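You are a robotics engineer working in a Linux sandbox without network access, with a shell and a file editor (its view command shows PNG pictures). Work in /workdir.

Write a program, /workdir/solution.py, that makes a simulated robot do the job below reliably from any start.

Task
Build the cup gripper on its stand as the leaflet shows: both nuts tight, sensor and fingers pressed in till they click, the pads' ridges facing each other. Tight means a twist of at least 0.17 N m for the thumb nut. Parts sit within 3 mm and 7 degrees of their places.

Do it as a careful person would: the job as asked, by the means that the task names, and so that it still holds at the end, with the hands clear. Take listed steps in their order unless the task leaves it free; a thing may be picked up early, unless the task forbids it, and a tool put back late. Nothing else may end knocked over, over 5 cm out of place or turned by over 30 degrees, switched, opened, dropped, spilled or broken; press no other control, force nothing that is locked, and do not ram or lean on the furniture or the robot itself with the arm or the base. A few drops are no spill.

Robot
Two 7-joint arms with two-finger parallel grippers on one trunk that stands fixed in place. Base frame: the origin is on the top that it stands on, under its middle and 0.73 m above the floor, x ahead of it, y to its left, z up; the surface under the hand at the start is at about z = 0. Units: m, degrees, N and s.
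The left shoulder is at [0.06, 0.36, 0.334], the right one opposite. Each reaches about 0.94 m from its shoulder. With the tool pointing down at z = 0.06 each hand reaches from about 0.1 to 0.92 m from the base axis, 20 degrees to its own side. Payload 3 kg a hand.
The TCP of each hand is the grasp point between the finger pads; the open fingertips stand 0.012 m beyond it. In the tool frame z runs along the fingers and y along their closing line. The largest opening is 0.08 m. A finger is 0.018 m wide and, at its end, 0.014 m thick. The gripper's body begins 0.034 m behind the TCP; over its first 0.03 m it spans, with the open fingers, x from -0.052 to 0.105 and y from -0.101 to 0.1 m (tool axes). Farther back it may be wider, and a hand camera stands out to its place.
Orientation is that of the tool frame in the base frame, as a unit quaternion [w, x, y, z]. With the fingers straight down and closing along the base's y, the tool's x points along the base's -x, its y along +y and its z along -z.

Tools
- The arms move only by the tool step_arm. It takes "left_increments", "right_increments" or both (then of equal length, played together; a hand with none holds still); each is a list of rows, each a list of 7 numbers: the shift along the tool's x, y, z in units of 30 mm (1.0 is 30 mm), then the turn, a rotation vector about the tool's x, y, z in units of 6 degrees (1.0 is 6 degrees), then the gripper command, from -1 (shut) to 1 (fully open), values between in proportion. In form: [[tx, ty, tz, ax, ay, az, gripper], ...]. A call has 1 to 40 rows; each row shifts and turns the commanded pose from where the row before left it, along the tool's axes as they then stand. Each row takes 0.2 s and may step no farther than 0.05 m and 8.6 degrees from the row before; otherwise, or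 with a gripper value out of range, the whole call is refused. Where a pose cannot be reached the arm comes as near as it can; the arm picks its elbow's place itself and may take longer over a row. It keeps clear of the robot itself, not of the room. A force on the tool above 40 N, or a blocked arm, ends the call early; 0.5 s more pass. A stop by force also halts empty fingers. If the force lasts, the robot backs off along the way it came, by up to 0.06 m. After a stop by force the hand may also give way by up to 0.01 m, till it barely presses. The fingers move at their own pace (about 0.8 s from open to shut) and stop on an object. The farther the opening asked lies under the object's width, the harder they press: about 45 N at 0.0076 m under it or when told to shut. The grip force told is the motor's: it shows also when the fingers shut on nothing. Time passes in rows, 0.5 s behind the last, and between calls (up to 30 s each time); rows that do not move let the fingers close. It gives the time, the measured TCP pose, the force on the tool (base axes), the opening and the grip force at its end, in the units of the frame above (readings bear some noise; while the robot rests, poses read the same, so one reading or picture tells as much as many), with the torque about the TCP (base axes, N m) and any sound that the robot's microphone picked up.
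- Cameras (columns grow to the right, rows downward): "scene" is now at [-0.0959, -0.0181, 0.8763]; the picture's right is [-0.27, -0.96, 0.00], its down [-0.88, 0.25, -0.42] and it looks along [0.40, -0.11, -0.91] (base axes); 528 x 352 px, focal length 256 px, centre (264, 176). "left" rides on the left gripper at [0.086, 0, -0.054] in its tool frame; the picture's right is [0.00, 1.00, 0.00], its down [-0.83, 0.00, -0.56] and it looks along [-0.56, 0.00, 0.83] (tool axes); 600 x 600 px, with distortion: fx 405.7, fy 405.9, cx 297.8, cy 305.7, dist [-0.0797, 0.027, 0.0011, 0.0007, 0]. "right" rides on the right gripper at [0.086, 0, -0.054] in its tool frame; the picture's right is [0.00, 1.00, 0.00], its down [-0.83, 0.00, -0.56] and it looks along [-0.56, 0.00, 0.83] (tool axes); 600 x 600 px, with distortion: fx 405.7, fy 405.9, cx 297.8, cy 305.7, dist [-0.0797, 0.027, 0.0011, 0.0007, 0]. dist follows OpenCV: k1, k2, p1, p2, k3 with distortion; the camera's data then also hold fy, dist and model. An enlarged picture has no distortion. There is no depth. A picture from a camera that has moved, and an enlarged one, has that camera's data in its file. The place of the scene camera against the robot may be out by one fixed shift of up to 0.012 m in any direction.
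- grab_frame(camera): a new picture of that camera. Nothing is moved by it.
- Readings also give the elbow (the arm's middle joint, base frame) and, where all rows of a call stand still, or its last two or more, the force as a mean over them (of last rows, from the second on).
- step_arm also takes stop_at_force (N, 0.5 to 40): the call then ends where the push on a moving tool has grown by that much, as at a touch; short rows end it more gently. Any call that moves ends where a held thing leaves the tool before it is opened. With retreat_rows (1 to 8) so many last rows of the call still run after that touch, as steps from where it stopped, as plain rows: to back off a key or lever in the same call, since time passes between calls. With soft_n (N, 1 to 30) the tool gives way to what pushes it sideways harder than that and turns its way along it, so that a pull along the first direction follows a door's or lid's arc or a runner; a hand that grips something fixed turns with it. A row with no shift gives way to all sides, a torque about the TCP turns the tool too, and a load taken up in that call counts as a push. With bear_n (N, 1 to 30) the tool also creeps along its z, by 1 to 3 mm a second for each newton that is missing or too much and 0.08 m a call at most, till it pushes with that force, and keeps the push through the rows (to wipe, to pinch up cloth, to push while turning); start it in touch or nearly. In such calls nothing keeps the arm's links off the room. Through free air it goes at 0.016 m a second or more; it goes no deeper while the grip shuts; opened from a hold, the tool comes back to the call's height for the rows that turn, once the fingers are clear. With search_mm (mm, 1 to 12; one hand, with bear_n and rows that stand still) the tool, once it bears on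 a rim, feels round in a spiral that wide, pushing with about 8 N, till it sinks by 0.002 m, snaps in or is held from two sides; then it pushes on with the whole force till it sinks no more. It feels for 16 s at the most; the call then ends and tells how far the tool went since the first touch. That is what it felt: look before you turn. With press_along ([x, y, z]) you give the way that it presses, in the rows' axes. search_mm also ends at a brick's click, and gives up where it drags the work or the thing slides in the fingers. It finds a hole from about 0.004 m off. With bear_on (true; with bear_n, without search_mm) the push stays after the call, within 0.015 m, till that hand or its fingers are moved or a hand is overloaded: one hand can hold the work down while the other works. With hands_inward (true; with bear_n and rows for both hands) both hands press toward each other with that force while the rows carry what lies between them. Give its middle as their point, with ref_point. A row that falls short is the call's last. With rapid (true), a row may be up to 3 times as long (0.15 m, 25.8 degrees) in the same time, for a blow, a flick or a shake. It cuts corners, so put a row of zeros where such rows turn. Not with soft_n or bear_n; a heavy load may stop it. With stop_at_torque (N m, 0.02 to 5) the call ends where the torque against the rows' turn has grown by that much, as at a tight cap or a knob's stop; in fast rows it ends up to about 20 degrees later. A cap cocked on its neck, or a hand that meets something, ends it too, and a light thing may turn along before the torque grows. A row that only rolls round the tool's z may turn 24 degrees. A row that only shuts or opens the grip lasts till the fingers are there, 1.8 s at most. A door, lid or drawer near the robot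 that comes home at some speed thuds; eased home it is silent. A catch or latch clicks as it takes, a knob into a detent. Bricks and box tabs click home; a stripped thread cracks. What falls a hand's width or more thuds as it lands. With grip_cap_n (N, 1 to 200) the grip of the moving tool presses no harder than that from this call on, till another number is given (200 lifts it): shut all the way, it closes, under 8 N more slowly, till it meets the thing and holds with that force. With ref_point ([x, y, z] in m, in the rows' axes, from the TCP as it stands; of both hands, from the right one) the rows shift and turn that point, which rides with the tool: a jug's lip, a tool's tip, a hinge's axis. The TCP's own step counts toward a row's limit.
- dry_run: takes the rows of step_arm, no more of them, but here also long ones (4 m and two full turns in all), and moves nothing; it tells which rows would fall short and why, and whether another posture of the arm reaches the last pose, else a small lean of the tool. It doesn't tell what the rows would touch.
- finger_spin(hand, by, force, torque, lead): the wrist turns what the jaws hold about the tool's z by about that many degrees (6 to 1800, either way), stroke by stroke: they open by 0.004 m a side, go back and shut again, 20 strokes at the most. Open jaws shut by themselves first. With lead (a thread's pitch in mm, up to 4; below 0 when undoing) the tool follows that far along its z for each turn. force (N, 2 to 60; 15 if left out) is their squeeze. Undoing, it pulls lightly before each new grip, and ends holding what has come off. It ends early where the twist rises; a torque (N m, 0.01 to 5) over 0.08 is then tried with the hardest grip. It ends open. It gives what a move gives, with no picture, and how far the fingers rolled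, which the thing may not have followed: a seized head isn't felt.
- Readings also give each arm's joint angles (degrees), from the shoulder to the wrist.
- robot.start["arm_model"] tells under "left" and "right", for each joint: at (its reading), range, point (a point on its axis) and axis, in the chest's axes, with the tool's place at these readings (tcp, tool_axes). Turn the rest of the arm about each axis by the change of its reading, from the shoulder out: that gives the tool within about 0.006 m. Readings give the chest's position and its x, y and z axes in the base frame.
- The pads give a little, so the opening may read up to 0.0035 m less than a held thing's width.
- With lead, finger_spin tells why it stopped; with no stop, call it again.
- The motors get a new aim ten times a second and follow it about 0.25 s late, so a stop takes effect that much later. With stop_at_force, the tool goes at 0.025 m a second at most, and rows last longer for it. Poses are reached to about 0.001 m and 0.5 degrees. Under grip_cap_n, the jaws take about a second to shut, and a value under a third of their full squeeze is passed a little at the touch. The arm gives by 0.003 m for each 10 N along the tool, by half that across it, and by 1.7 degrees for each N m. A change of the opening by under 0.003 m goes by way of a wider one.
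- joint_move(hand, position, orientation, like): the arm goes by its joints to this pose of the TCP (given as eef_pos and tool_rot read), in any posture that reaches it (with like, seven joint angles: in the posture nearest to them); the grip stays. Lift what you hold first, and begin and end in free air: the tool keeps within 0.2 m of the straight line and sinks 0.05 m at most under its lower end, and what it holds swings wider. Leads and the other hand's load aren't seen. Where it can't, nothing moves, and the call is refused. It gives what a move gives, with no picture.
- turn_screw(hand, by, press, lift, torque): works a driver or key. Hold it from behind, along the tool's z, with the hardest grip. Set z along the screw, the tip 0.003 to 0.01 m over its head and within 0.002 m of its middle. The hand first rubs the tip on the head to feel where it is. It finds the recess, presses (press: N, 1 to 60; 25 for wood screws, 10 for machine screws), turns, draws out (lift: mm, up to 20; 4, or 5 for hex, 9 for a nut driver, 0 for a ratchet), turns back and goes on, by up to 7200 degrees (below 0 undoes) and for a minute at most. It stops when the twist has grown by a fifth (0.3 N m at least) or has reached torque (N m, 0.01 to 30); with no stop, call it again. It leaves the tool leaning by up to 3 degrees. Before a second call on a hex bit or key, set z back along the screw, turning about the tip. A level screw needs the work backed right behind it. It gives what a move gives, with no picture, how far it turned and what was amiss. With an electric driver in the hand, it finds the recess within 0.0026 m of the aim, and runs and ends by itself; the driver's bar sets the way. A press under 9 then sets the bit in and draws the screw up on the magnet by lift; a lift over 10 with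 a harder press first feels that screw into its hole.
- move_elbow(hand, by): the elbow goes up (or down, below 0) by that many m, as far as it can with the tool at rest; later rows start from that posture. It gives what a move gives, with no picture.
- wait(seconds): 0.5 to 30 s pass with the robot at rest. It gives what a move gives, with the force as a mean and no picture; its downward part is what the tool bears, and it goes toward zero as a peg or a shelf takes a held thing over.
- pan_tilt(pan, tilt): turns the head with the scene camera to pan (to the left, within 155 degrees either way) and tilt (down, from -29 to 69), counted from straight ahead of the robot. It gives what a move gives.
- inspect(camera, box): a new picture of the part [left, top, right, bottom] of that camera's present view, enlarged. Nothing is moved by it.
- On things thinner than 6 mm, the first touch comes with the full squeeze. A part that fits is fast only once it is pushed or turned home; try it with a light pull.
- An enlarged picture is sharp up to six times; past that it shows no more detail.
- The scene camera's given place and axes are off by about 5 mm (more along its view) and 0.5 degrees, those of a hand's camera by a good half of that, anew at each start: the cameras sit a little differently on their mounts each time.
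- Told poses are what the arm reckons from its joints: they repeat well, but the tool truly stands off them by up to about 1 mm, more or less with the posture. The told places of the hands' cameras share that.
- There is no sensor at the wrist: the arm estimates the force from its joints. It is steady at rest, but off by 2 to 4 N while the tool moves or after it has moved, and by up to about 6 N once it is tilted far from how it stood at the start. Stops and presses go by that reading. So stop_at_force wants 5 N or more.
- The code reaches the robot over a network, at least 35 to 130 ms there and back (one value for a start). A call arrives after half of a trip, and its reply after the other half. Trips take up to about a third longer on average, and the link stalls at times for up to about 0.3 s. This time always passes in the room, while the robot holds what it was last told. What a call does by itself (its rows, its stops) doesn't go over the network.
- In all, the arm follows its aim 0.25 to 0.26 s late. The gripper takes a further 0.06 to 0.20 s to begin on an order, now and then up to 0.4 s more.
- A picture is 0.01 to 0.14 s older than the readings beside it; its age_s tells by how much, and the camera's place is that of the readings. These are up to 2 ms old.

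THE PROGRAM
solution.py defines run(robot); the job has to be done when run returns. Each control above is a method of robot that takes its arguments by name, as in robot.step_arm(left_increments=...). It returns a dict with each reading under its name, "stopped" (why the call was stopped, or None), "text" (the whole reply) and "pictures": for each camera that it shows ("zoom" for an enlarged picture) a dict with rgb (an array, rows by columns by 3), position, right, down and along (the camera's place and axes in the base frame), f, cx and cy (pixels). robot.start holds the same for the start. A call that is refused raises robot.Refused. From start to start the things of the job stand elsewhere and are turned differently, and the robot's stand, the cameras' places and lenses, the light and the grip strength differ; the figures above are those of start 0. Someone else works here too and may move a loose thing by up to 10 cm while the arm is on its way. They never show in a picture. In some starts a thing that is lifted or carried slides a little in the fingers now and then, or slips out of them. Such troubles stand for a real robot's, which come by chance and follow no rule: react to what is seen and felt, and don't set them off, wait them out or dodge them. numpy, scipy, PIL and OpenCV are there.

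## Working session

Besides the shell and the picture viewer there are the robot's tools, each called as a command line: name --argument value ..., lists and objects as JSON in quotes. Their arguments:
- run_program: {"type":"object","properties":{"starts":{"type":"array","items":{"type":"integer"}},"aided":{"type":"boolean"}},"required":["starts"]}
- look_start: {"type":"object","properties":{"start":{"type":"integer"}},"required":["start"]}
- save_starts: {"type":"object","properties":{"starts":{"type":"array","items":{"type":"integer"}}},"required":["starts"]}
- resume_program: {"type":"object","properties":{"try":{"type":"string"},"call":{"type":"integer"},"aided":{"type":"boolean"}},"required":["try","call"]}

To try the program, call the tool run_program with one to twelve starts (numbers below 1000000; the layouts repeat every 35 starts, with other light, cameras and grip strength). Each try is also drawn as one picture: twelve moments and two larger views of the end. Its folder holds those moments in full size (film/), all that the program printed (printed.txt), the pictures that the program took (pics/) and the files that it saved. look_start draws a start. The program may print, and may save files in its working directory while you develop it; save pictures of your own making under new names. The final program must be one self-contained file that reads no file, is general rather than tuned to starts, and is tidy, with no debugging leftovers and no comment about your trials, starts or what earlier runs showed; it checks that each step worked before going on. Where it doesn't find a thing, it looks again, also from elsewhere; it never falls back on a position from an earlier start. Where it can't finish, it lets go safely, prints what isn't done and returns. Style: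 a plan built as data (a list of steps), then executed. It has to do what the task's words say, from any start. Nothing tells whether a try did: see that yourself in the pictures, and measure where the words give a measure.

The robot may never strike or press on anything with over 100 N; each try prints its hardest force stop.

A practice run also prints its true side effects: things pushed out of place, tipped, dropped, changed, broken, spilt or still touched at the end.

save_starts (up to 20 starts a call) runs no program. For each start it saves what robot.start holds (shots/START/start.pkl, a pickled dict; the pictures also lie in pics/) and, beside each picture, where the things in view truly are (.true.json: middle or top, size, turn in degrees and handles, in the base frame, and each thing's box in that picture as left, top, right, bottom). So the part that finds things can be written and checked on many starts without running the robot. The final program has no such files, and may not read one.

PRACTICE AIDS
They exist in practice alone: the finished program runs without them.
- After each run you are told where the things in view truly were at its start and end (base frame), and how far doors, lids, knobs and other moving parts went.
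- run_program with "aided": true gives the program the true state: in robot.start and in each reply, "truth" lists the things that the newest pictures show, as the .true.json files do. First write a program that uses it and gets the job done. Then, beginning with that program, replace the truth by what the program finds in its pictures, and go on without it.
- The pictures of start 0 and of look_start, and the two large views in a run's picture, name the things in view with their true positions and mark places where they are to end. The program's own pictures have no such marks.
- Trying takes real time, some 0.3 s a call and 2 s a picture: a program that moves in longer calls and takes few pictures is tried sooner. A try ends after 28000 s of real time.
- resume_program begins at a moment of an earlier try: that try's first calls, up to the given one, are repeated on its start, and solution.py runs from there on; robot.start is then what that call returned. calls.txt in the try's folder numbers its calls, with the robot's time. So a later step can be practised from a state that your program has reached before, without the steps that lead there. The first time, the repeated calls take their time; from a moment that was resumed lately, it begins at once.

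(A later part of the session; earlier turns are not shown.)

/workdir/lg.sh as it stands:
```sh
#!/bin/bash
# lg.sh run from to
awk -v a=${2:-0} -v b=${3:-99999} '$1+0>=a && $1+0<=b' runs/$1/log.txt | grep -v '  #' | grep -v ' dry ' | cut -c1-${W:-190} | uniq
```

run_program --starts '[451,452,454,455,457,461,462,467,469,473,475,482]'

```text
start 451: the program ran to its end; ended at 1454 s after 1022 calls; force stops 0; side effects: none; picture: runs/036_start451/film.png
truly, at the start (base frame, m): adapter disc middle [0.117, 0.227, 0.006], turned 13.0 degrees; light ring middle [0.322, 0.455, 0.005], turned 7.0 degrees; motor block middle [0.561, 0.423, 0.024], turned 146.0 degrees; rail housing middle [0.351, 0.296, 0.009], turned -176.0 degrees; cover plate middle [0.227, 0.204, 0.005], turned 142.0 degrees; pinion middle [0.449, 0.124, 0.005], turned -50.0 degrees; toothed slide middle [0.356, -0.157, 0.011], turned 97.0 degrees; end stop middle [0.48, 0.305, 0.011], turned 64.0 degrees; cup pad middle [0.477, -0.294, 0.017], turned 111.0 degrees; toothed slide middle [0.254, 0.081, 0.011], turned -95.0 degrees; end stop middle [0.36, 0.535, 0.011], turned -146.0 degrees; cup pad middle [0.19, -0.031, 0.017], turned 85.0 degrees; thumb nut middle [0.551, -0.227, 0.008], turned -105.0 degrees; gripper finger middle [0.514, 0.019, 0.048], turned -97.0 degrees; thumb nut middle [0.219, -0.187, 0.008], turned -98.0 degrees; gripper finger middle [0.499, -0.104, 0.048], turned -97.0 degrees
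truly, at the end (base frame, m): adapter disc middle [0.36, 0.15, 0.034], turned 90.0 degrees; light ring middle [0.36, 0.15, 0.045], turned 89.0 degrees; motor block middle [0.361, 0.149, 0.074], turned -90.0 degrees; rail housing middle [0.36, 0.149, 0.089], turned -90.0 degrees; cover plate middle [0.36, 0.15, 0.103], turned 90.0 degrees; pinion middle [0.36, 0.149, 0.093], turned -106.0 degrees; toothed slide middle [0.361, 0.165, 0.099], turned 90.0 degrees; end stop middle [0.361, 0.077, 0.099], turned 89.0 degrees; cup pad middle [0.361, 0.104, 0.155], turned -89.0 degrees; toothed slide middle [0.36, 0.135, 0.099], turned -90.0 degrees; end stop middle [0.36, 0.221, 0.099], turned 90.0 degrees; cup pad middle [0.361, 0.196, 0.155], turned 89.0 degrees; thumb nut middle [0.36, 0.13, 0.116], turned 29.0 degrees; gripper finger middle [0.361, 0.101, 0.132], turned -89.0 degrees; thumb nut middle [0.36, 0.17, 0.116], turned -53.0 degrees; gripper finger middle [0.361, 0.199, 0.132], turned -91.0 degrees
light ring: the ring is not between the fingers
end stops: the stop does not show in its seat
The cup gripper is built.

start 452: the program ran to its end; ended at 1479 s after 1097 calls; force stops 0; side effects: none; picture: runs/036_start452/film.png
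truly, at the start (base frame, m): adapter disc middle [0.135, -0.08, 0.006], turned -157.0 degrees; light ring middle [0.207, 0.37, 0.005], turned -101.0 degrees; motor block middle [0.125, 0.195, 0.024], turned -62.0 degrees; rail housing middle [0.354, 0.25, 0.009], turned -69.0 degrees; cover plate middle [0.384, 0.097, 0.005], turned -160.0 degrees; toothed slide middle [0.242, -0.034, 0.011], turned -107.0 degrees; cup pad middle [0.225, -0.294, 0.017], turned -31.0 degrees; toothed slide middle [0.136, 0.039, 0.011], turned -40.0 degrees; end stop middle [0.431, 0.286, 0.011], turned 172.0 degrees; cup pad middle [0.625, -0.397, 0.017], turned 13.0 degrees; thumb nut middle [0.315, -0.199, 0.008], turned -112.0 degrees; gripper finger middle [0.319, -0.332, 0.048], turned -60.0 degrees; thumb nut middle [0.437, -0.142, 0.008], turned 85.0 degrees; gripper finger middle [0.382, -0.439, 0.048], turned -60.0 degrees; leaflet middle [0.663, 0.016, 0.133], turned -91.0 degrees; parts holder middle [0.351, -0.386, 0.012], turned -60.0 degrees
truly, at the end (base frame, m): adapter disc middle [0.36, -0.049, 0.034], turned -91.0 degrees; light ring middle [0.36, -0.05, 0.045], turned 90.0 degrees; motor block middle [0.361, -0.05, 0.074], turned -90.0 degrees; rail housing middle [0.361, -0.05, 0.089], turned -90.0 degrees; cover plate middle [0.361, -0.05, 0.103], turned -90.0 degrees; toothed slide middle [0.362, -0.034, 0.099], turned 90.0 degrees; end stop middle [0.361, 0.021, 0.099], turned -90.0 degrees; cup pad middle [0.361, -0.097, 0.155], turned -90.0 degrees; toothed slide middle [0.361, -0.066, 0.099], turned -90.0 degrees; end stop middle [0.361, -0.12, 0.099], turned 89.0 degrees; cup pad middle [0.362, -0.003, 0.155], turned 91.0 degrees; thumb nut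 middle [0.36, -0.03, 0.116], turned -92.0 degrees; gripper finger middle [0.361, -0.1, 0.132], turned -90.0 degrees; thumb nut middle [0.36, -0.07, 0.116], turned 32.0 degrees; gripper finger middle [0.362, 0.0, 0.132], turned 91.0 degrees; cup sensor middle [0.361, -0.05, 0.117], turned -173.0 degrees
end stops: the stop does not show in its seat
end stops: the stop is not between the fingers
end stops: the stop is too wide between the fingers, so it stands on its edge
The cup gripper is built.

start 454: the program ran to its end; ended at 1695 s after 1190 calls; force stops 0; side effects: none; picture: runs/036_start454/film.png
truly, at the start (base frame, m): adapter disc middle [0.232, 0.218, 0.006], turned 121.0 degrees; light ring middle [0.298, 0.444, 0.005], turned 6.0 degrees; motor block middle [0.227, 0.345, 0.024], turned -18.0 degrees; rail housing middle [0.454, 0.044, 0.009], turned -93.0 degrees; cover plate middle [0.468, 0.409, 0.005], turned -167.0 degrees; toothed slide middle [0.295, -0.19, 0.011], turned -96.0 degrees; cup pad middle [0.371, -0.334, 0.017], turned -19.0 degrees; toothed slide middle [0.239, 0.046, 0.011], turned 14.0 degrees; cup pad middle [0.243, -0.327, 0.017], turned 12.0 degrees; thumb nut middle [0.292, -0.106, 0.008], turned 132.0 degrees; gripper finger middle [0.491, -0.179, 0.048], turned -96.0 degrees; thumb nut middle [0.383, -0.109, 0.008], turned -3.0 degrees; gripper finger middle [0.477, -0.302, 0.048], turned -96.0 degrees; leaflet middle [0.675, 0.11, 0.133], turned -97.0 degrees; parts holder middle [0.484, -0.24, 0.012], turned -96.0 degrees
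truly, at the end (base frame, m): adapter disc middle [0.361, 0.05, 0.034], turned 90.0 degrees; light ring middle [0.36, 0.049, 0.045], turned -89.0 degrees; motor block middle [0.36, 0.049, 0.074], turned -90.0 degrees; rail housing middle [0.36, 0.049, 0.089], turned 90.0 degrees; cover plate middle [0.361, 0.05, 0.103], turned 90.0 degrees; toothed slide middle [0.36, 0.033, 0.099], turned -89.0 degrees; end stop middle [0.36, -0.022, 0.099], turned -90.0 degrees; cup pad middle [0.361, 0.003, 0.155], turned -91.0 degrees; toothed slide middle [0.361, 0.066, 0.099], turned 90.0 degrees; end stop middle [0.359, 0.121, 0.099], turned 90.0 degrees; cup pad middle [0.361, 0.097, 0.155], turned 90.0 degrees; thumb nut middle [0.36, 0.07, 0.116], turned -91.0 degrees; gripper finger middle [0.36, 0.1, 0.132], turned -91.0 degrees; thumb nut middle [0.36, 0.03, 0.116], turned 88.0 degrees; gripper finger middle [0.361, -0.001, 0.132], turned -91.0 degrees; cup sensor middle [0.361, 0.05, 0.117], turned -153.0 degrees
checking the nuts: the nut does not get tight
The cup gripper is built.

start 455: the program ran to its end; ended at 1442 s after 1042 calls; force stops 0; side effects: none; picture: runs/036_start455/film.png
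truly, at the start (base frame, m): adapter disc middle [0.175, 0.194, 0.006], turned 123.0 degrees; light ring middle [0.119, -0.137, 0.005], turned -163.0 degrees; motor block middle [0.263, 0.143, 0.024], turned -89.0 degrees; rail housing middle [0.371, 0.05, 0.009], turned -68.0 degrees; cover plate middle [0.368, 0.192, 0.005], turned -87.0 degrees; toothed slide middle [0.348, -0.486, 0.011], turned 99.0 degrees; end stop middle [0.454, 0.116, 0.011], turned -168.0 degrees; toothed slide middle [0.254, -0.212, 0.011], turned -82.0 degrees; end stop middle [0.495, 0.157, 0.011], turned -41.0 degrees; cup pad middle [0.317, -0.329, 0.017], turned 147.0 degrees; thumb nut middle [0.451, -0.126, 0.008], turned 8.0 degrees; gripper finger middle [0.426, -0.29, 0.048], turned -80.0 degrees; thumb nut middle [0.488, -0.027, 0.008], turned -160.0 degrees; gripper finger middle [0.448, -0.412, 0.048], turned -80.0 degrees; leaflet middle [0.662, -0.052, 0.133], turned -95.0 degrees; parts holder middle [0.437, -0.351, 0.012], turned -80.0 degrees
truly, at the end (base frame, m): adapter disc middle [0.36, -0.15, 0.034], turned 90.0 degrees; light ring middle [0.36, -0.15, 0.045], turned 90.0 degrees; motor block middle [0.36, -0.15, 0.074], turned -90.0 degrees; rail housing middle [0.36, -0.15, 0.089], turned -90.0 degrees; cover plate middle [0.36, -0.15, 0.103], turned -90.0 degrees; toothed slide middle [0.36, -0.165, 0.099], turned -90.0 degrees; end stop middle [0.36, -0.078, 0.099], turned -90.0 degrees; cup pad middle [0.361, -0.104, 0.155], turned 90.0 degrees; toothed slide middle [0.361, -0.134, 0.099], turned 90.0 degrees; end stop middle [0.36, -0.222, 0.099], turned 89.0 degrees; cup pad middle [0.36, -0.196, 0.155], turned -90.0 degrees; thumb nut middle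 [0.36, -0.17, 0.116], turned -98.0 degrees; gripper finger middle [0.36, -0.199, 0.132], turned -90.0 degrees; thumb nut middle [0.36, -0.13, 0.116], turned 66.0 degrees; gripper finger middle [0.361, -0.1, 0.132], turned -90.0 degrees; cup sensor middle [0.36, -0.15, 0.117], turned -140.0 degrees
thumb nuts: the nut is not between the fingers
The cup gripper is built.

start 457: the program ran to its end; ended at 1415 s after 1069 calls; force stops 0; side effects: none; picture: runs/036_start457/film.png
truly, at the start (base frame, m): adapter disc middle [0.358, 0.06, 0.006], turned -93.0 degrees; light ring middle [0.325, 0.206, 0.005], turned 106.0 degrees; motor block middle [0.315, 0.38, 0.024], turned -48.0 degrees; rail housing middle [0.448, 0.13, 0.009], turned 82.0 degrees; cover plate middle [0.475, 0.382, 0.005], turned 167.0 degrees; toothed slide middle [0.359, -0.186, 0.011], turned 28.0 degrees; end stop middle [0.334, 0.288, 0.011], turned -120.0 degrees; cup pad middle [0.264, -0.075, 0.017], turned -1.0 degrees; toothed slide middle [0.244, -0.33, 0.011], turned 101.0 degrees; end stop middle [0.136, 0.211, 0.011], turned -1.0 degrees; cup pad middle [0.559, -0.419, 0.017], turned -7.0 degrees; thumb nut middle [0.251, -0.25, 0.008], turned 99.0 degrees; gripper finger middle [0.478, -0.305, 0.048], turned -90.0 degrees; thumb nut middle [0.448, -0.056, 0.008], turned -56.0 degrees; gripper finger middle [0.477, -0.429, 0.048], turned -90.0 degrees; cup sensor middle [0.395, -0.347, 0.016], turned -116.0 degrees
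truly, at the end (base frame, m): adapter disc middle [0.361, -0.051, 0.034], turned 90.0 degrees; light ring middle [0.36, -0.05, 0.045], turned 90.0 degrees; motor block middle [0.359, -0.05, 0.074], turned 90.0 degrees; rail housing middle [0.359, -0.05, 0.089], turned 90.0 degrees; cover plate middle [0.36, -0.051, 0.103], turned 91.0 degrees; toothed slide middle [0.36, -0.036, 0.099], turned 90.0 degrees; end stop middle [0.359, 0.021, 0.099], turned 90.0 degrees; cup pad middle [0.36, -0.096, 0.155], turned -90.0 degrees; toothed slide middle [0.359, -0.065, 0.099], turned -89.0 degrees; end stop middle [0.36, -0.122, 0.099], turned 90.0 degrees; cup pad middle [0.36, -0.005, 0.155], turned 91.0 degrees; thumb nut middle [0.36, -0.03, 0.116], turned 103.0 degrees; gripper finger middle [0.36, -0.099, 0.132], turned -90.0 degrees; thumb nut middle [0.36, -0.07, 0.116], turned 175.0 degrees; gripper finger middle [0.36, -0.002, 0.132], turned 90.0 degrees; cup sensor middle [0.36, -0.051, 0.117], turned -116.0 degrees
The cup gripper is built.

start 461: the program ran to its end; ended at 2703 s after 2006 calls; force stops 0; side effects: none; picture: runs/036_start461/film.png
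truly, at the start (base frame, m): adapter disc middle [0.214, -0.036, 0.006], turned 141.0 degrees; light ring middle [0.274, 0.107, 0.005], turned 84.0 degrees; motor block middle [0.311, 0.494, 0.024], turned 10.0 degrees; rail housing middle [0.175, 0.139, 0.009], turned 99.0 degrees; cover plate middle [0.412, 0.194, 0.005], turned 31.0 degrees; toothed slide middle [0.29, -0.236, 0.011], turned 163.0 degrees; end stop middle [0.233, 0.461, 0.011], turned -115.0 degrees; cup pad middle [0.176, -0.272, 0.017], turned -91.0 degrees; toothed slide middle [0.474, 0.082, 0.011], turned -8.0 degrees; end stop middle [0.502, 0.191, 0.011], turned -7.0 degrees; cup pad middle [0.201, -0.146, 0.017], turned -65.0 degrees; gripper finger middle [0.451, -0.073, 0.048], turned -74.0 degrees; thumb nut middle [0.115, -0.233, 0.008], turned 37.0 degrees; gripper finger middle [0.484, -0.192, 0.048], turned -74.0 degrees; cup sensor middle [0.548, -0.309, 0.016], turned 103.0 degrees; leaflet middle [0.666, 0.112, 0.133], turned -93.0 degrees
truly, at the end (base frame, m): adapter disc middle [0.36, 0.05, 0.034], turned -90.0 degrees; light ring middle [0.36, 0.05, 0.045], turned 90.0 degrees; motor block middle [0.359, 0.05, 0.074], turned -90.0 degrees; rail housing middle [0.36, 0.05, 0.089], turned 90.0 degrees; cover plate middle [0.36, 0.05, 0.103], turned -90.0 degrees; toothed slide middle [0.359, 0.034, 0.099], turned -90.0 degrees; end stop middle [0.36, 0.122, 0.099], turned 90.0 degrees; cup pad middle [0.176, -0.272, 0.017], turned -91.0 degrees; toothed slide middle [0.36, 0.066, 0.099], turned 90.0 degrees; end stop middle [0.361, -0.022, 0.099], turned -90.0 degrees; cup pad middle [0.201, -0.146, 0.017], turned -65.0 degrees; thumb nut middle [0.36, 0.03, 0.116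], turned 85.0 degrees; gripper finger middle [0.451, -0.073, 0.048], turned -74.0 degrees; thumb nut middle [0.36, 0.07, 0.116], turned 26.0 degrees; gripper finger middle [0.484, -0.192, 0.048], turned -74.0 degrees; cup sensor middle [0.359, 0.051, 0.123], turned 80.0 degrees
cover plate: the right hand was stopped on its way
cover plate: the cover is not between the fingers
cup sensor: the sensor did not click
cup sensor: the sensor did not click
cup sensor: the sensor did not click
cup sensor: the sensor did not click
cup sensor: the sensor did not click
cup sensor: the sensor did not click
cup sensor: the sensor did not click
cup sensor: the sensor did not click
cup sensor: the sensor did not click
cup sensor: the sensor is not as it seemed
cup sensor: the sensor is not as it seemed
Stopped at cup sensor: it did not work in many attempts. Not done: cup sensor, fingers, cup pads, setting the slides.

start 462: the program ran to its end; ended at 1234 s after 997 calls; force stops 1, the hardest at 40 N; side effects: none; picture: runs/036_start462/film.png
truly, at the start (base frame, m): adapter disc middle [0.336, 0.303, 0.006], turned -62.0 degrees; light ring middle [0.251, -0.004, 0.005], turned -51.0 degrees; motor block middle [0.238, 0.32, 0.024], turned 34.0 degrees; rail housing middle [0.592, 0.226, 0.009], turned -158.0 degrees; cover plate middle [0.14, 0.07, 0.005], turned -31.0 degrees; toothed slide middle [0.351, -0.259, 0.011], turned -35.0 degrees; end stop middle [0.42, -0.156, 0.011], turned 146.0 degrees; cup pad middle [0.189, -0.082, 0.017], turned 65.0 degrees; toothed slide middle [0.25, -0.223, 0.011], turned 87.0 degrees; cup pad middle [0.298, -0.38, 0.017], turned -8.0 degrees; thumb nut middle [0.488, 0.071, 0.008], turned -48.0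 degrees; gripper finger middle [0.487, -0.193, 0.048], turned -88.0 degrees; thumb nut middle [0.454, -0.039, 0.008], turned 120.0 degrees; gripper finger middle [0.492, -0.317, 0.048], turned -88.0 degrees; cup sensor middle [0.487, -0.45, 0.016], turned 119.0 degrees; leaflet middle [0.674, -0.074, 0.133], turned -97.0 degrees
truly, at the end (base frame, m): adapter disc middle [0.359, -0.05, 0.034], turned -90.0 degrees; light ring middle [0.36, -0.051, 0.045], turned -91.0 degrees; motor block middle [0.36, -0.05, 0.074], turned 90.0 degrees; rail housing middle [0.361, -0.049, 0.089], turned 90.0 degrees; cover plate middle [0.36, -0.05, 0.103], turned -90.0 degrees; toothed slide middle [0.361, -0.065, 0.099], turned -89.0 degrees; end stop middle [0.361, -0.122, 0.099], turned 91.0 degrees; cup pad middle [0.362, -0.003, 0.155], turned 90.0 degrees; toothed slide middle [0.361, -0.034, 0.099], turned 90.0 degrees; end stop middle [0.36, 0.023, 0.099], turned 90.0 degrees; cup pad middle [0.361, -0.096, 0.155], turned -89.0 degrees; thumb nut middle [0.36, -0.07, 0.116], turned 89.0 degrees; gripper finger middle [0.361, -0.099, 0.132], turned -87.0 degrees; thumb nut middle [0.36, -0.03, 0.116], turned 172.0 degrees; gripper finger middle [0.361, 0.0, 0.132], turned -90.0 degrees; cup sensor middle [0.36, -0.05, 0.117], turned 119.0 degrees
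The cup gripper is built.

start 467: the program ran to its end; ended at 1356 s after 1067 calls; force stops 0; side effects: none; picture: runs/036_start467/film.png
truly, at the start (base frame, m): adapter disc middle [0.573, 0.055, 0.006], turned 3.0 degrees; light ring middle [0.417, -0.038, 0.005], turned 36.0 degrees; motor block middle [0.129, 0.079, 0.024], turned 145.0 degrees; rail housing middle [0.215, 0.253, 0.009], turned -109.0 degrees; cover plate middle [0.198, -0.088, 0.005], turned -9.0 degrees; pinion middle [0.479, 0.08, 0.005], turned 119.0 degrees; toothed slide middle [0.251, -0.557, 0.011], turned -134.0 degrees; end stop middle [0.507, -0.207, 0.011], turned -46.0 degrees; cup pad middle [0.198, -0.219, 0.017], turned -20.0 degrees; toothed slide middle [0.406, -0.259, 0.011], turned 47.0 degrees; end stop middle [0.408, 0.183, 0.011], turned 61.0 degrees; cup pad middle [0.301, -0.421, 0.017], turned -80.0 degrees; thumb nut middle [0.288, -0.2, 0.008], turned -164.0 degrees; gripper finger middle [0.422, -0.363, 0.048], turned -59.0 degrees; thumb nut middle [0.316, -0.312, 0.008], turned -173.0 degrees; gripper finger middle [0.485, -0.469, 0.048], turned -59.0 degrees
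truly, at the end (base frame, m): adapter disc middle [0.359, -0.151, 0.034], turned 90.0 degrees; light ring middle [0.361, -0.15, 0.045], turned -90.0 degrees; motor block middle [0.36, -0.15, 0.074], turned -90.0 degrees; rail housing middle [0.36, -0.15, 0.089], turned -90.0 degrees; cover plate middle [0.36, -0.15, 0.103], turned -90.0 degrees; pinion middle [0.36, -0.15, 0.093], turned 113.0 degrees; toothed slide middle [0.36, -0.166, 0.099], turned -90.0 degrees; end stop middle [0.36, -0.223, 0.099], turned -90.0 degrees; cup pad middle [0.361, -0.198, 0.155], turned -90.0 degrees; toothed slide middle [0.361, -0.135, 0.099], turned 90.0 degrees; end stop middle [0.361, -0.079, 0.099], turned -90.0 degrees; cup pad middle [0.361, -0.104, 0.155], turned 90.0 degrees; thumb nut middle [0.36, -0.17, 0.116], turned -114.0 degrees; gripper finger middle [0.36, -0.2, 0.132], turned -90.0 degrees; thumb nut middle [0.36, -0.13, 0.116], turned -49.0 degrees; gripper finger middle [0.361, -0.101, 0.132], turned 91.0 degrees
making room: the sensor is not as it seemed
The cup gripper is built.

start 469: the program ran to its end; ended at 1466 s after 1094 calls; force stops 0; side effects: none; picture: runs/036_start469/film.png
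truly, at the start (base frame, m): adapter disc middle [0.253, 0.225, 0.006], turned 29.0 degrees; light ring middle [0.346, 0.225, 0.005], turned 103.0 degrees; motor block middle [0.135, 0.23, 0.024], turned 171.0 degrees; rail housing middle [0.261, 0.059, 0.009], turned 82.0 degrees; cover plate middle [0.502, 0.16, 0.005], turned -111.0 degrees; pinion middle [0.471, 0.04, 0.005], turned 169.0 degrees; toothed slide middle [0.246, -0.127, 0.011], turned 18.0 degrees; cup pad middle [0.353, -0.185, 0.017], turned 81.0 degrees; toothed slide middle [0.445, -0.347, 0.011], turned -63.0 degrees; cup pad middle [0.098, -0.198, 0.017], turned -59.0 degrees; thumb nut middle [0.343, -0.033, 0.008], turned -100.0 degrees; gripper finger middle [0.48, -0.079, 0.048], turned -93.0 degrees; gripper finger middle [0.474, -0.203, 0.048], turned -93.0 degrees; cup sensor middle [0.51, -0.353, 0.016], turned -40.0 degrees; leaflet middle [0.679, -0.038, 0.133], turned -87.0 degrees; parts holder middle [0.477, -0.141, 0.012], turned -93.0 degrees
truly, at the end (base frame, m): adapter disc middle [0.36, 0.05, 0.034], turned 90.0 degrees; light ring middle [0.359, 0.05, 0.045], turned 90.0 degrees; motor block middle [0.36, 0.049, 0.074], turned -90.0 degrees; rail housing middle [0.36, 0.049, 0.089], turned 90.0 degrees; cover plate middle [0.36, 0.05, 0.103], turned 89.0 degrees; pinion middle [0.36, 0.049, 0.093], turned 89.0 degrees; toothed slide middle [0.361, 0.065, 0.099], turned 90.0 degrees; end stop middle [0.359, -0.021, 0.099], turned -91.0 degrees; cup pad middle [0.361, 0.096, 0.155], turned 90.0 degrees; toothed slide middle [0.359, 0.035, 0.099], turned -90.0 degrees; end stop middle [0.36, 0.122, 0.099], turned -90.0 degrees; cup pad middle [0.359, 0.004, 0.155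], turned -90.0 degrees; thumb nut middle [0.36, 0.07, 0.116], turned -121.0 degrees; gripper finger middle [0.359, 0.001, 0.132], turned -90.0 degrees; thumb nut middle [0.36, 0.03, 0.116], turned 54.0 degrees; gripper finger middle [0.361, 0.099, 0.132], turned -90.0 degrees
rail housing: the right hand was stopped on its way
The cup gripper is built.

start 473: the program ran to its end; ended at 1492 s after 1117 calls; force stops 0; side effects: none; picture: runs/036_start473/film.png
truly, at the start (base frame, m): adapter disc middle [0.223, -0.009, 0.006], turned -51.0 degrees; light ring middle [0.175, 0.158, 0.005], turned -42.0 degrees; motor block middle [0.302, 0.45, 0.024], turned 113.0 degrees; rail housing middle [0.279, 0.308, 0.009], turned 94.0 degrees; cover plate middle [0.435, 0.07, 0.005], turned -173.0 degrees; toothed slide middle [0.333, -0.117, 0.011], turned 83.0 degrees; cup pad middle [0.339, -0.327, 0.017], turned -105.0 degrees; toothed slide middle [0.366, -0.449, 0.011], turned 111.0 degrees; cup pad middle [0.212, -0.142, 0.017], turned -151.0 degrees; gripper finger middle [0.425, -0.161, 0.048], turned -90.0 degrees; gripper finger middle [0.425, -0.285, 0.048], turned -90.0 degrees; cup sensor middle [0.485, -0.204, 0.007], turned 78.0 degrees; leaflet middle [0.64, 0.049, 0.133], turned -93.0 degrees; parts holder middle [0.425, -0.223, 0.012], turned -90.0 degrees
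truly, at the end (base frame, m): adapter disc middle [0.31, 0.05, 0.034], turned 92.0 degrees; light ring middle [0.31, 0.05, 0.045], turned -88.0 degrees; motor block middle [0.309, 0.05, 0.074], turned 90.0 degrees; rail housing middle [0.31, 0.05, 0.089], turned 90.0 degrees; cover plate middle [0.311, 0.05, 0.103], turned 90.0 degrees; toothed slide middle [0.311, 0.066, 0.099], turned 90.0 degrees; end stop middle [0.309, -0.022, 0.099], turned -92.0 degrees; cup pad middle [0.311, 0.004, 0.155], turned -90.0 degrees; toothed slide middle [0.31, 0.035, 0.099], turned -89.0 degrees; end stop middle [0.31, 0.122, 0.099], turned 90.0 degrees; cup pad middle [0.311, 0.097, 0.155], turned 90.0 degrees; thumb nut middle [0.31, 0.03, 0.116], turned -94.0 degrees; gripper finger middle [0.31, 0.001, 0.132], turned -90.0 degrees; thumb nut middle [0.31, 0.07, 0.116], turned -141.0 degrees; gripper finger middle [0.311, 0.1, 0.132], turned -90.0 degrees; cup sensor middle [0.311, 0.05, 0.117], turned -96.0 degrees
The cup gripper is built.

start 475: the program ran to its end; ended at 1577 s after 1131 calls; force stops 0; side effects: none; picture: runs/036_start475/film.png
truly, at the start (base frame, m): adapter disc middle [0.394, -0.179, 0.006], turned 110.0 degrees; light ring middle [0.251, -0.004, 0.005], turned 124.0 degrees; motor block middle [0.36, 0.054, 0.024], turned -148.0 degrees; rail housing middle [0.17, 0.2, 0.009], turned -157.0 degrees; cover plate middle [0.364, 0.151, 0.005], turned -168.0 degrees; toothed slide middle [0.125, -0.183, 0.011], turned -141.0 degrees; toothed slide middle [0.468, -0.023, 0.011], turned -58.0 degrees; cup pad middle [0.258, -0.297, 0.017], turned 168.0 degrees; thumb nut middle [0.543, -0.028, 0.008], turned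 -77.0 degrees; gripper finger middle [0.513, -0.315, 0.048], turned -108.0 degrees; gripper finger middle [0.475, -0.433, 0.048], turned -108.0 degrees; cup sensor middle [0.536, -0.419, 0.007], turned -106.0 degrees; leaflet middle [0.682, 0.038, 0.133], turned -89.0 degrees; parts holder middle [0.494, -0.374, 0.012], turned -108.0 degrees
truly, at the end (base frame, m): adapter disc middle [0.36, -0.05, 0.034], turned -90.0 degrees; light ring middle [0.359, -0.05, 0.045], turned -89.0 degrees; motor block middle [0.36, -0.051, 0.074], turned 90.0 degrees; rail housing middle [0.36, -0.051, 0.089], turned 90.0 degrees; cover plate middle [0.36, -0.05, 0.103], turned -90.0 degrees; toothed slide middle [0.36, -0.066, 0.099], turned -90.0 degrees; end stop middle [0.36, -0.123, 0.099], turned -89.0 degrees; cup pad middle [0.36, -0.004, 0.155], turned 90.0 degrees; toothed slide middle [0.36, -0.035, 0.099], turned 90.0 degrees; end stop middle [0.359, 0.022, 0.099], turned -89.0 degrees; cup pad middle [0.36, -0.097, 0.155], turned -90.0 degrees; thumb nut middle [0.36, -0.03, 0.116], turned 145.0 degrees; gripper finger middle [0.36, -0.001, 0.132], turned -90.0 degrees; thumb nut middle [0.36, -0.07, 0.116], turned 62.0 degrees; gripper finger middle [0.361, -0.1, 0.132], turned -90.0 degrees; cup sensor middle [0.36, -0.05, 0.117], turned -44.0 degrees
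The cup gripper is built.

start 482: the program ran to its end; ended at 1766 s after 1332 calls; force stops 0; side effects: none; picture: runs/036_start482/film.png
truly, at the start (base frame, m): adapter disc middle [0.261, 0.026, 0.006], turned 19.0 degrees; light ring middle [0.271, 0.41, 0.005], turned -135.0 degrees; motor block middle [0.218, 0.173, 0.024], turned 5.0 degrees; rail housing middle [0.379, 0.307, 0.009], turned -108.0 degrees; cover plate middle [0.486, 0.159, 0.005], turned -75.0 degrees; toothed slide middle [0.295, -0.119, 0.011], turned -1.0 degrees; cup pad middle [0.505, 0.076, 0.017], turned 9.0 degrees; toothed slide middle [0.222, -0.221, 0.011], turned 5.0 degrees; end stop middle [0.527, 0.28, 0.011], turned -128.0 degrees; cup pad middle [0.485, -0.27, 0.017], turned -150.0 degrees; gripper finger middle [0.465, -0.073, 0.048], turned -90.0 degrees; gripper finger middle [0.465, -0.197, 0.048], turned -90.0 degrees; leaflet middle [0.665, 0.111, 0.133], turned -90.0 degrees; parts holder middle [0.465, -0.135, 0.012], turned -90.0 degrees
truly, at the end (base frame, m): adapter disc middle [0.36, 0.15, 0.034], turned -90.0 degrees; light ring middle [0.36, 0.15, 0.045], turned -89.0 degrees; motor block middle [0.36, 0.149, 0.074], turned -89.0 degrees; rail housing middle [0.36, 0.15, 0.089], turned -89.0 degrees; cover plate middle [0.36, 0.15, 0.103], turned -90.0 degrees; toothed slide middle [0.361, 0.135, 0.099], turned -89.0 degrees; end stop middle [0.361, 0.079, 0.099], turned 91.0 degrees; cup pad middle [0.359, 0.195, 0.155], turned 90.0 degrees; toothed slide middle [0.36, 0.164, 0.099], turned 91.0 degrees; end stop middle [0.358, 0.222, 0.099], turned 91.0 degrees; cup pad middle [0.361, 0.104, 0.155], turned -90.0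 degrees; thumb nut middle [0.36, 0.13, 0.116], turned -144.0 degrees; gripper finger middle [0.361, 0.101, 0.132], turned -90.0 degrees; thumb nut middle [0.36, 0.17, 0.116], turned -162.0 degrees; gripper finger middle [0.36, 0.198, 0.132], turned -90.0 degrees; cup sensor middle [0.36, 0.15, 0.117], turned 73.0 degrees
light ring: the ring did not come up
light ring: no place was found for the ring
light ring: the right hand was stopped on its way
motor block: the motor is not between the fingers
end stops: the left hand was stopped on its way
The cup gripper is built.
```

```bash
cd /workdir; n=$(grep -m1 'checkpoint sensor' runs/036_start461/log.txt | awk '{print $1}'); W=260 ./lg.sh 036_start461 $n $((n+260)) | head -70
```

```text
1179 == checkpoint sensor call 906
1179 grasp right sensor(548,-309,0|0.75) [548 -309 25 yaw 90 tilt 0] 0 28.0 53
1191   close 0.54 [-0.07  0.25 -0.33  0.    0.    0.  ] 0.9
1193   took shut [-0.13  0.13 -0.    0.    0.    0.  ] w 13.1 bias [-0.01  0.42 -0.01  0.67  0.03 -0.  ] 0.88
1197   load [ 0.02 -0.   -0.04 -0.01 -0.14 -0.  ] 0.89
1197   fitting [  0.   0. 100. -90.] 0.0 0
1202   load [-0.02  0.04 -0.01 -0.01 -0.11  0.  ] 0.84
1205   load [ 0.   -0.01 -0.05 -0.02 -0.37 -0.  ] 0.92
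1205   sight cover [360.07  49.83  -0.23  89.77] off seat [-0.08 -0.16  0.32] 0.95
1206    miss [ 0.07 -0.24 -0.21]
1208   entered [ 0.37 -0.54  3.59] [ 0.1 -0.3 -2.1]
1209   lowered [0.27 0.66 0.09] [ 1.  -0.3 -1.3]
1210 == checkpoint lowered call 936
1212    bore 10 [ 0.67  0.66 -0.41] [-1.3 -1.  10.1] 
1214    bore 18 [ 0.   0.1 -0.1] [-2.  -4.3 19.5] 
1217    bore 28 [-0.1  0.7 -0.6] [-5.1 -8.  29.7] 
1217 SETBACK the sensor did not click
1218    stop right stopped in row 2 (right hand): the force on the tool changed by as much as was asked; the commanded pose now l [ 1.62  0.17 44.79  0.   -0.   -0.  ]
1248   located sensor(360,49,89|0.62) [  0.01  -0.01   1.   100.3 ] 3 [360.68  49.87   0.   360.68  49.87 135.  ] 17
1248 == checkpoint sensor call 965
1248 grasp right sensor(360,49,89|2.00) [360 49 133 yaw 89 tilt 0] 0 28.0 61
1261   close 0.71 [ 0.15  0.13 -0.24  0.   -0.   -0.  ] 0.93
1263   took shut [-0.08  0.14  0.01  0.    0.    0.  ] w 12.8 bias [ 0.07  0.01  0.01  0.02 -0.14  0.  ] 0.91
1268   load [-0.05 -0.03 -0.    0.08 -0.07  0.  ] 0.89
1268   fitting [  0.   0. 100.  -0.] 0.0 1
1273   load [-0.07 -0.02  0.02  0.06 -0.03  0.  ] 0.9
1276   load [ 0.04 -0.03 -0.06  0.07 -0.21  0.  ] 0.89
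1276   sight cover [359.92  49.42  -0.32  89.76] off seat [-0.22  0.05  0.31] 0.71
1277    miss [-0.21 -0.09  0.37]
1279   entered [-0.11  0.31  4.17] [1.1 1.6 0. ]
1280   lowered [-0.21  0.31  0.57] [ 1.2  2.9 -0.7]
1281 == checkpoint lowered call 998
1283    bore 10 [ 0.29  0.71 -0.23] [-0.3  0.   8.8] 
1285    bore 18 [0.3 0.3 0. ] [ 0.6 -1.5 18.2] 
1287    bore 28 [ 0.4  1.1 -3.2] [-4.1 -3.2 27.1] 
1287 SETBACK the sensor did not click
1288    stop right stopped in row 2 (right hand): the force on the tool changed by as much as was asked; the commanded pose now l [ 0.32  1.39 44.7  -0.33 -0.    0.24]
1319   located sensor(360,49,33|0.63) [  0.    -0.     1.   100.32] 3 [359.73  50.36   0.   359.73  50.36 135.  ] 16
1319 == checkpoint sensor call 1027
1319 grasp right sensor(360,49,33|2.00) [359 49 126 yaw 93 tilt 0] 0 28.0 61
1332   close 0.7 [-0.05 -0.01  0.05  0.    0.   -0.  ] 0.9
1335   took shut [-0.01  0.25  0.    0.   -0.   -0.  ] w 13.1 bias [ 0.01  0.03  0.05  0.16 -0.09  0.  ] 0.81
1339   load [-0.1  -0.02 -0.02  0.04 -0.52  0.  ] 0.87
1339   fitting [  0.   0. 100. -60.] 0.0 0
1342   load [-0.07 -0.02 -0.03  0.04 -0.51  0.  ] 0.89
1345   load [-0.08 -0.02 -0.05 -0.03 -0.8   0.  ] 0.89
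1345   sight cover [359.83  49.5   -0.21  89.84] off seat [-0.15  0.08  0.34] 0.7
1346    miss [-0.64 -0.14 -0.25]
1348   entered [-0.34 -0.04  3.35] [ 1.2  1.9 -1. ]
1350   lowered [-0.24  0.16  0.25] [ 1.4  1.1 -1.3]
1351 == checkpoint lowered call 1058
1353    bore 10 [ 0.26  0.56 -0.45] [1.4 1.2 8.2] 
1355    bore 18 [ 0.4  0.3 -0.2] [-0.4 -0.9 17.4] 
1357    bore 28 [ 0.5  0.8 -0.5] [-4.3 -2.8 28.7] 
1357 SETBACK the sensor did not click
1358    stop right stopped in row 2 (right hand): the force on the tool changed by as much as was asked; the commanded pose now l [ 1.1   0.87 44.7  -0.16 -0.   -0.  ]
1386   located sensor(360,50,-126|0.61) [ -0.02  -0.     1.   100.23] 3 [360.14  49.64   0.   360.14  49.64 135.  ] 17
1386 == checkpoint sensor call 1084
1386 grasp right sensor(360,50,-126|2.00) [359 49 133 yaw 83 tilt 0] 0 28.0 62
1400   close 0.73 [-0.11 -0.16 -0.31 -0.    0.    0.  ] 0.94
1402   took shut [ 0.08 -0.13  0.   -0.    0.   -0.  ] w 12.5 bias [-0.04 -0.04  0.02 -0.08  0.12  0.  ] 0.91
1406   load [ 0.1  -0.04 -0.06  0.05  0.47  0.  ] 0.88
1406   fitting [  0.   0. 100. 150.] 0.0 2
1409   load [ 0.09  0.   -0.04  0.02  0.52  0.  ] 0.89
1412   load [ 0.14 -0.03 -0.09  0.02  0.36  0.  ] 0.91
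1412   sight cover [359.95  49.33  -0.34  89.83] off seat [-0.23  0.05  0.37] 0.7
1414    miss [-0.29  0.07  0.49]
1415   entered [0.11 0.47 4.39] [0.8 2.5 0.2]
1416   lowered [-0.29 -0.13  0.29] [ 0.6  1.7 -0.8]
1417 == checkpoint lowered call 1114
```

View /workdir/runs/036_start461/film.png

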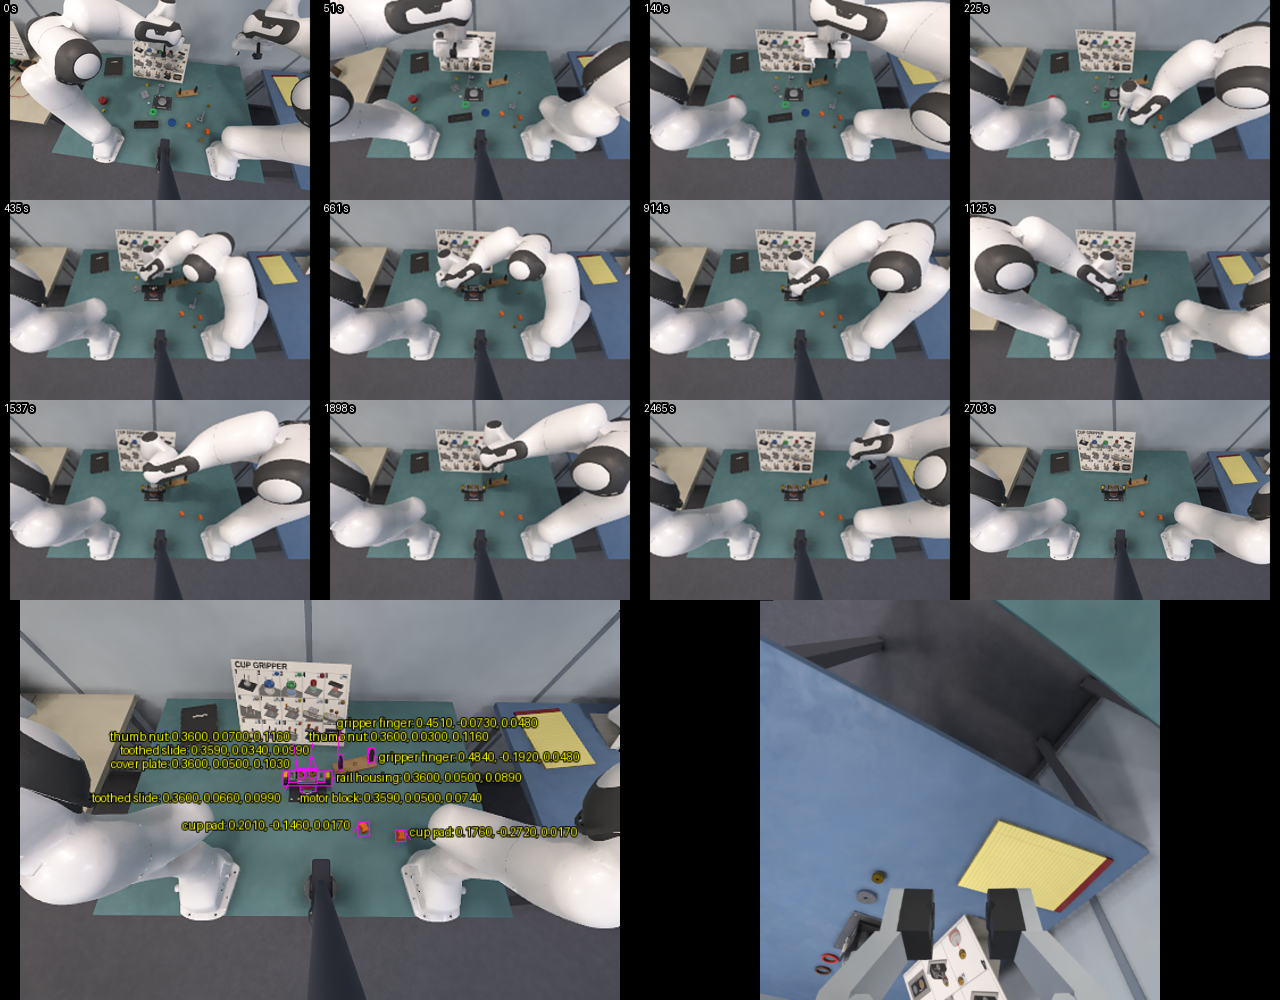

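```bash
cd /workdir && n=$(grep -m1 'checkpoint cover' runs/036_start461/log.txt | awk '{print $1}'); W=200 ./lg.sh 036_start461 $n 1180 | head -90
```

```text
 656   seat [-0.29  0.   -0.02 -0.01 -0.02  0.32] 0.94 stand [359.99  49.57  -0.1   89.83]
 656 == checkpoint cover call 528
 656 grasp right cover(412,194,30|0.71) [412 194 13 yaw -149 tilt 0] 0 66.0 82
 668   close 0.96 [ 0.09 -0.13 -0.13 -0.   -0.    0.03] 0.98
 671   took shut [-0.21  0.14  0.02 -0.   -0.   -0.22] w 51.8 bias [-0.09  0.01  0.   -0.11 -0.22  0.  ] 0.98
 674   load [-0.35 -0.05  0.21  0.03 -0.07  0.11] 0.96
 674   fitting [ 0.  0. 99.  0.] 0.0 0
 680    EXTRA step_arm {'heard': 'thud'}
 680    stop right stopped in row 23 (right hand): the held thing left the tool; the commanded pose is now the measured one [-2.02 -1.59  0.06  0.07 -0.1  -1.41]
 680 SETBACK the right hand was stopped on its way
 696   located cover(258,61,115|0.72) [ 0. -0.  1.  0.] 3 [286.58  51.83   0.   286.58  51.83 135.  ] 7
 696 == checkpoint cover call 565
 696 grasp right cover(258,61,115|2.00) [258 61 14 yaw 25 tilt 0] 0 78.0 56
 712   close 0.96 [-0.    0.01  0.02 -0.    0.   -0.01] 0.19
 712 SETBACK the cover is not between the fingers
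 727   located cover(223,143,122|0.75) [0. 0. 1. 0.] 3 [258.31  61.03   0.   258.31  61.03 135.  ] 7
 727 == checkpoint cover call 593
 727 grasp right cover(223,143,122|2.00) [223 143 14 yaw 122 tilt 0] 0 66.0 64
 742   close 0.96 [-0.15  0.08  0.27  0.   -0.   -0.04] 0.98
 744   took shut [ 0.15  0.16  0.   -0.   -0.   -0.23] w 51.8 bias [ 0.12  0.   -0.1   0.04 -0.28 -0.02] 0.97
 748   load [-0.29  0.02  0.13  0.01  0.03  0.03] 0.96
 748   fitting [ 0.  0. 99.  0.] 0.0 0
 751   load [-0.14 -0.02  0.05  0.01 -0.01  0.09] 0.98
 755   load [-0.1  -0.01  0.06 -0.01 -0.06  0.12] 0.96
 755   sight stand [360.08  49.64  -0.29  89.87] off seat [-0.14 -0.01 -0.02] 0.74
 756    miss [-0.16  0.09  0.25]
 758   entered [ 0.24  0.09 11.55] [ 0.1  0.8 -2.2]
 760   lowered [-0.06  0.29  0.35] [-0.4  1.7 -1.7]
 761 == checkpoint lowered call 623
 766   seat [-0.04 -0.09 -0.39 -0.06 -0.06  0.28] 0.93 stand [360.04  49.63  -0.1   89.84]
 766 == checkpoint nut call 628
 766 grasp right nut(378,-298,0|0.67) [378 -298 17 yaw 90 tilt 0] 0 36.0 99
 777   close 0.94 [ 0.03  0.16 -0.34  0.   -0.   -0.  ] 0.96
 780   took shut [-0.12 -0.    0.01  0.    0.   -0.  ] w 21.4 bias [-0.   -0.3   0.14 -0.08  0.02 -0.  ] 0.96
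 783   load [-0.11 -0.    0.04 -0.06 -0.28  0.  ] 0.95
 783   fitting [-20.   0. 109. -90.] 0.0 4
 788   load [-0.1  -0.    0.03 -0.03 -0.27  0.  ] 0.93
 791   load [-0.07  0.01 -0.   -0.02 -0.32  0.  ] 0.9
 791   sight stand [360.01  49.41  -0.19  89.77] off seat [-0.35  0.09 -0.03] 0.67
 792    miss [-0.27 -0.25  0.03]
 794    stop right stopped in row 4 (right hand): the force on the tool changed by as much as was asked; the commanded pose now l [ 0.13 -0.33 -3.63  0.17  0.1  -0.26]
 794   lowered [ 0.33 -0.15  4.63] [ 1.2  1.8 -0.1]
 795 == checkpoint lowered call 657
 913    EXTRA finger_spin {'fingers rolled': 1.0, 'strokes': 2}
 913   spin the twist at the wrist rose to the torque asked for 1.0
 926   seat [-0.03  0.02 -0.16 -0.06  0.04 -0.  ] 0.84 stand [360.01  49.39  -0.29  89.88]
 926 == checkpoint nut call 740
 926 grasp right nut(115,-232,0|0.53) [116 -230 19 yaw 74 tilt 45] 0 36.0 132
 939   close 0.92 [-0.03  0.   -0.14 -0.   -0.    0.  ] 0.95
 941   took shut [-0.04  0.14 -0.01 -0.    0.   -0.  ] w 21.1 bias [ 0.02  0.07 -0.47 -0.22  0.07 -0.  ] 0.95
 945   load [-0.2   0.01  0.11 -0.01 -0.17 -0.01] 0.94
 945   load [-0.22  0.01  0.12 -0.02 -0.16 -0.02] 0.94
 945   put nut(290,-210,-30|0.60) [0. 0. 1. 0.] [291 -208 20 yaw 45 tilt 45]
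 949   load [-0.22 -0.    0.12 -0.01 -0.01 -0.02] 0.96
 957 == checkpoint nut call 769
 957 grasp left nut(290,-210,-30|0.60) [290 -210 17 yaw 29 tilt 0] 0 36.0 74
 982   close 0.91 [ 0.    0.01 -0.08  0.   -0.   -0.  ] 0.95
 984   took shut [ 0.09 -0.12  0.01  0.   -0.   -0.  ] w 22.1 bias [-0.12 -0.09  0.16  0.04 -0.22  0.  ] 0.95
 988   load [-0.22 -0.    0.13  0.12 -0.1  -0.  ] 0.92
 988   fitting [ 20.   0. 109. 150.] 0.0 2
 994   load [-0.22  0.05  0.18 -0.07  0.21  0.  ] 0.92
 998   load [-0.14  0.01  0.07  0.03 -0.01  0.  ] 0.84
 998   sight stand [360.19  50.01  -0.37  89.99] off seat [-0.05 -0.16 -0.12] 0.7
 999    miss [-0.43 -0.28  0.05]
1001    stop left stopped in row 4 (left hand): the force on the tool changed by as much as was asked; the commanded pose now li [ 0.43 -0.33 -3.45  0.33  0.02 -0.29]
1001   lowered [-0.33  0.42  4.45] [-0.4 -1.5  0.8]
1002 == checkpoint lowered call 802
1119    EXTRA finger_spin {'fingers rolled': 26.0, 'strokes': 2}
1119   spin the twist at the wrist rose to the torque asked for 26.0
1131   seat [ 0.18  0.11 -0.15 -0.02  0.07 -0.  ] 0.9 stand [360.06  50.28  -0.33  90.02]
1169    EXTRA finger_spin {'fingers rolled': 2.0, 'strokes': 2}
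1169   spin the twist at the wrist rose to the torque asked for 2.0
1179 == checkpoint sensor call 906
1179 grasp right sensor(548,-309,0|0.75) [548 -309 25 yaw 90 tilt 0] 0 28.0 53
```

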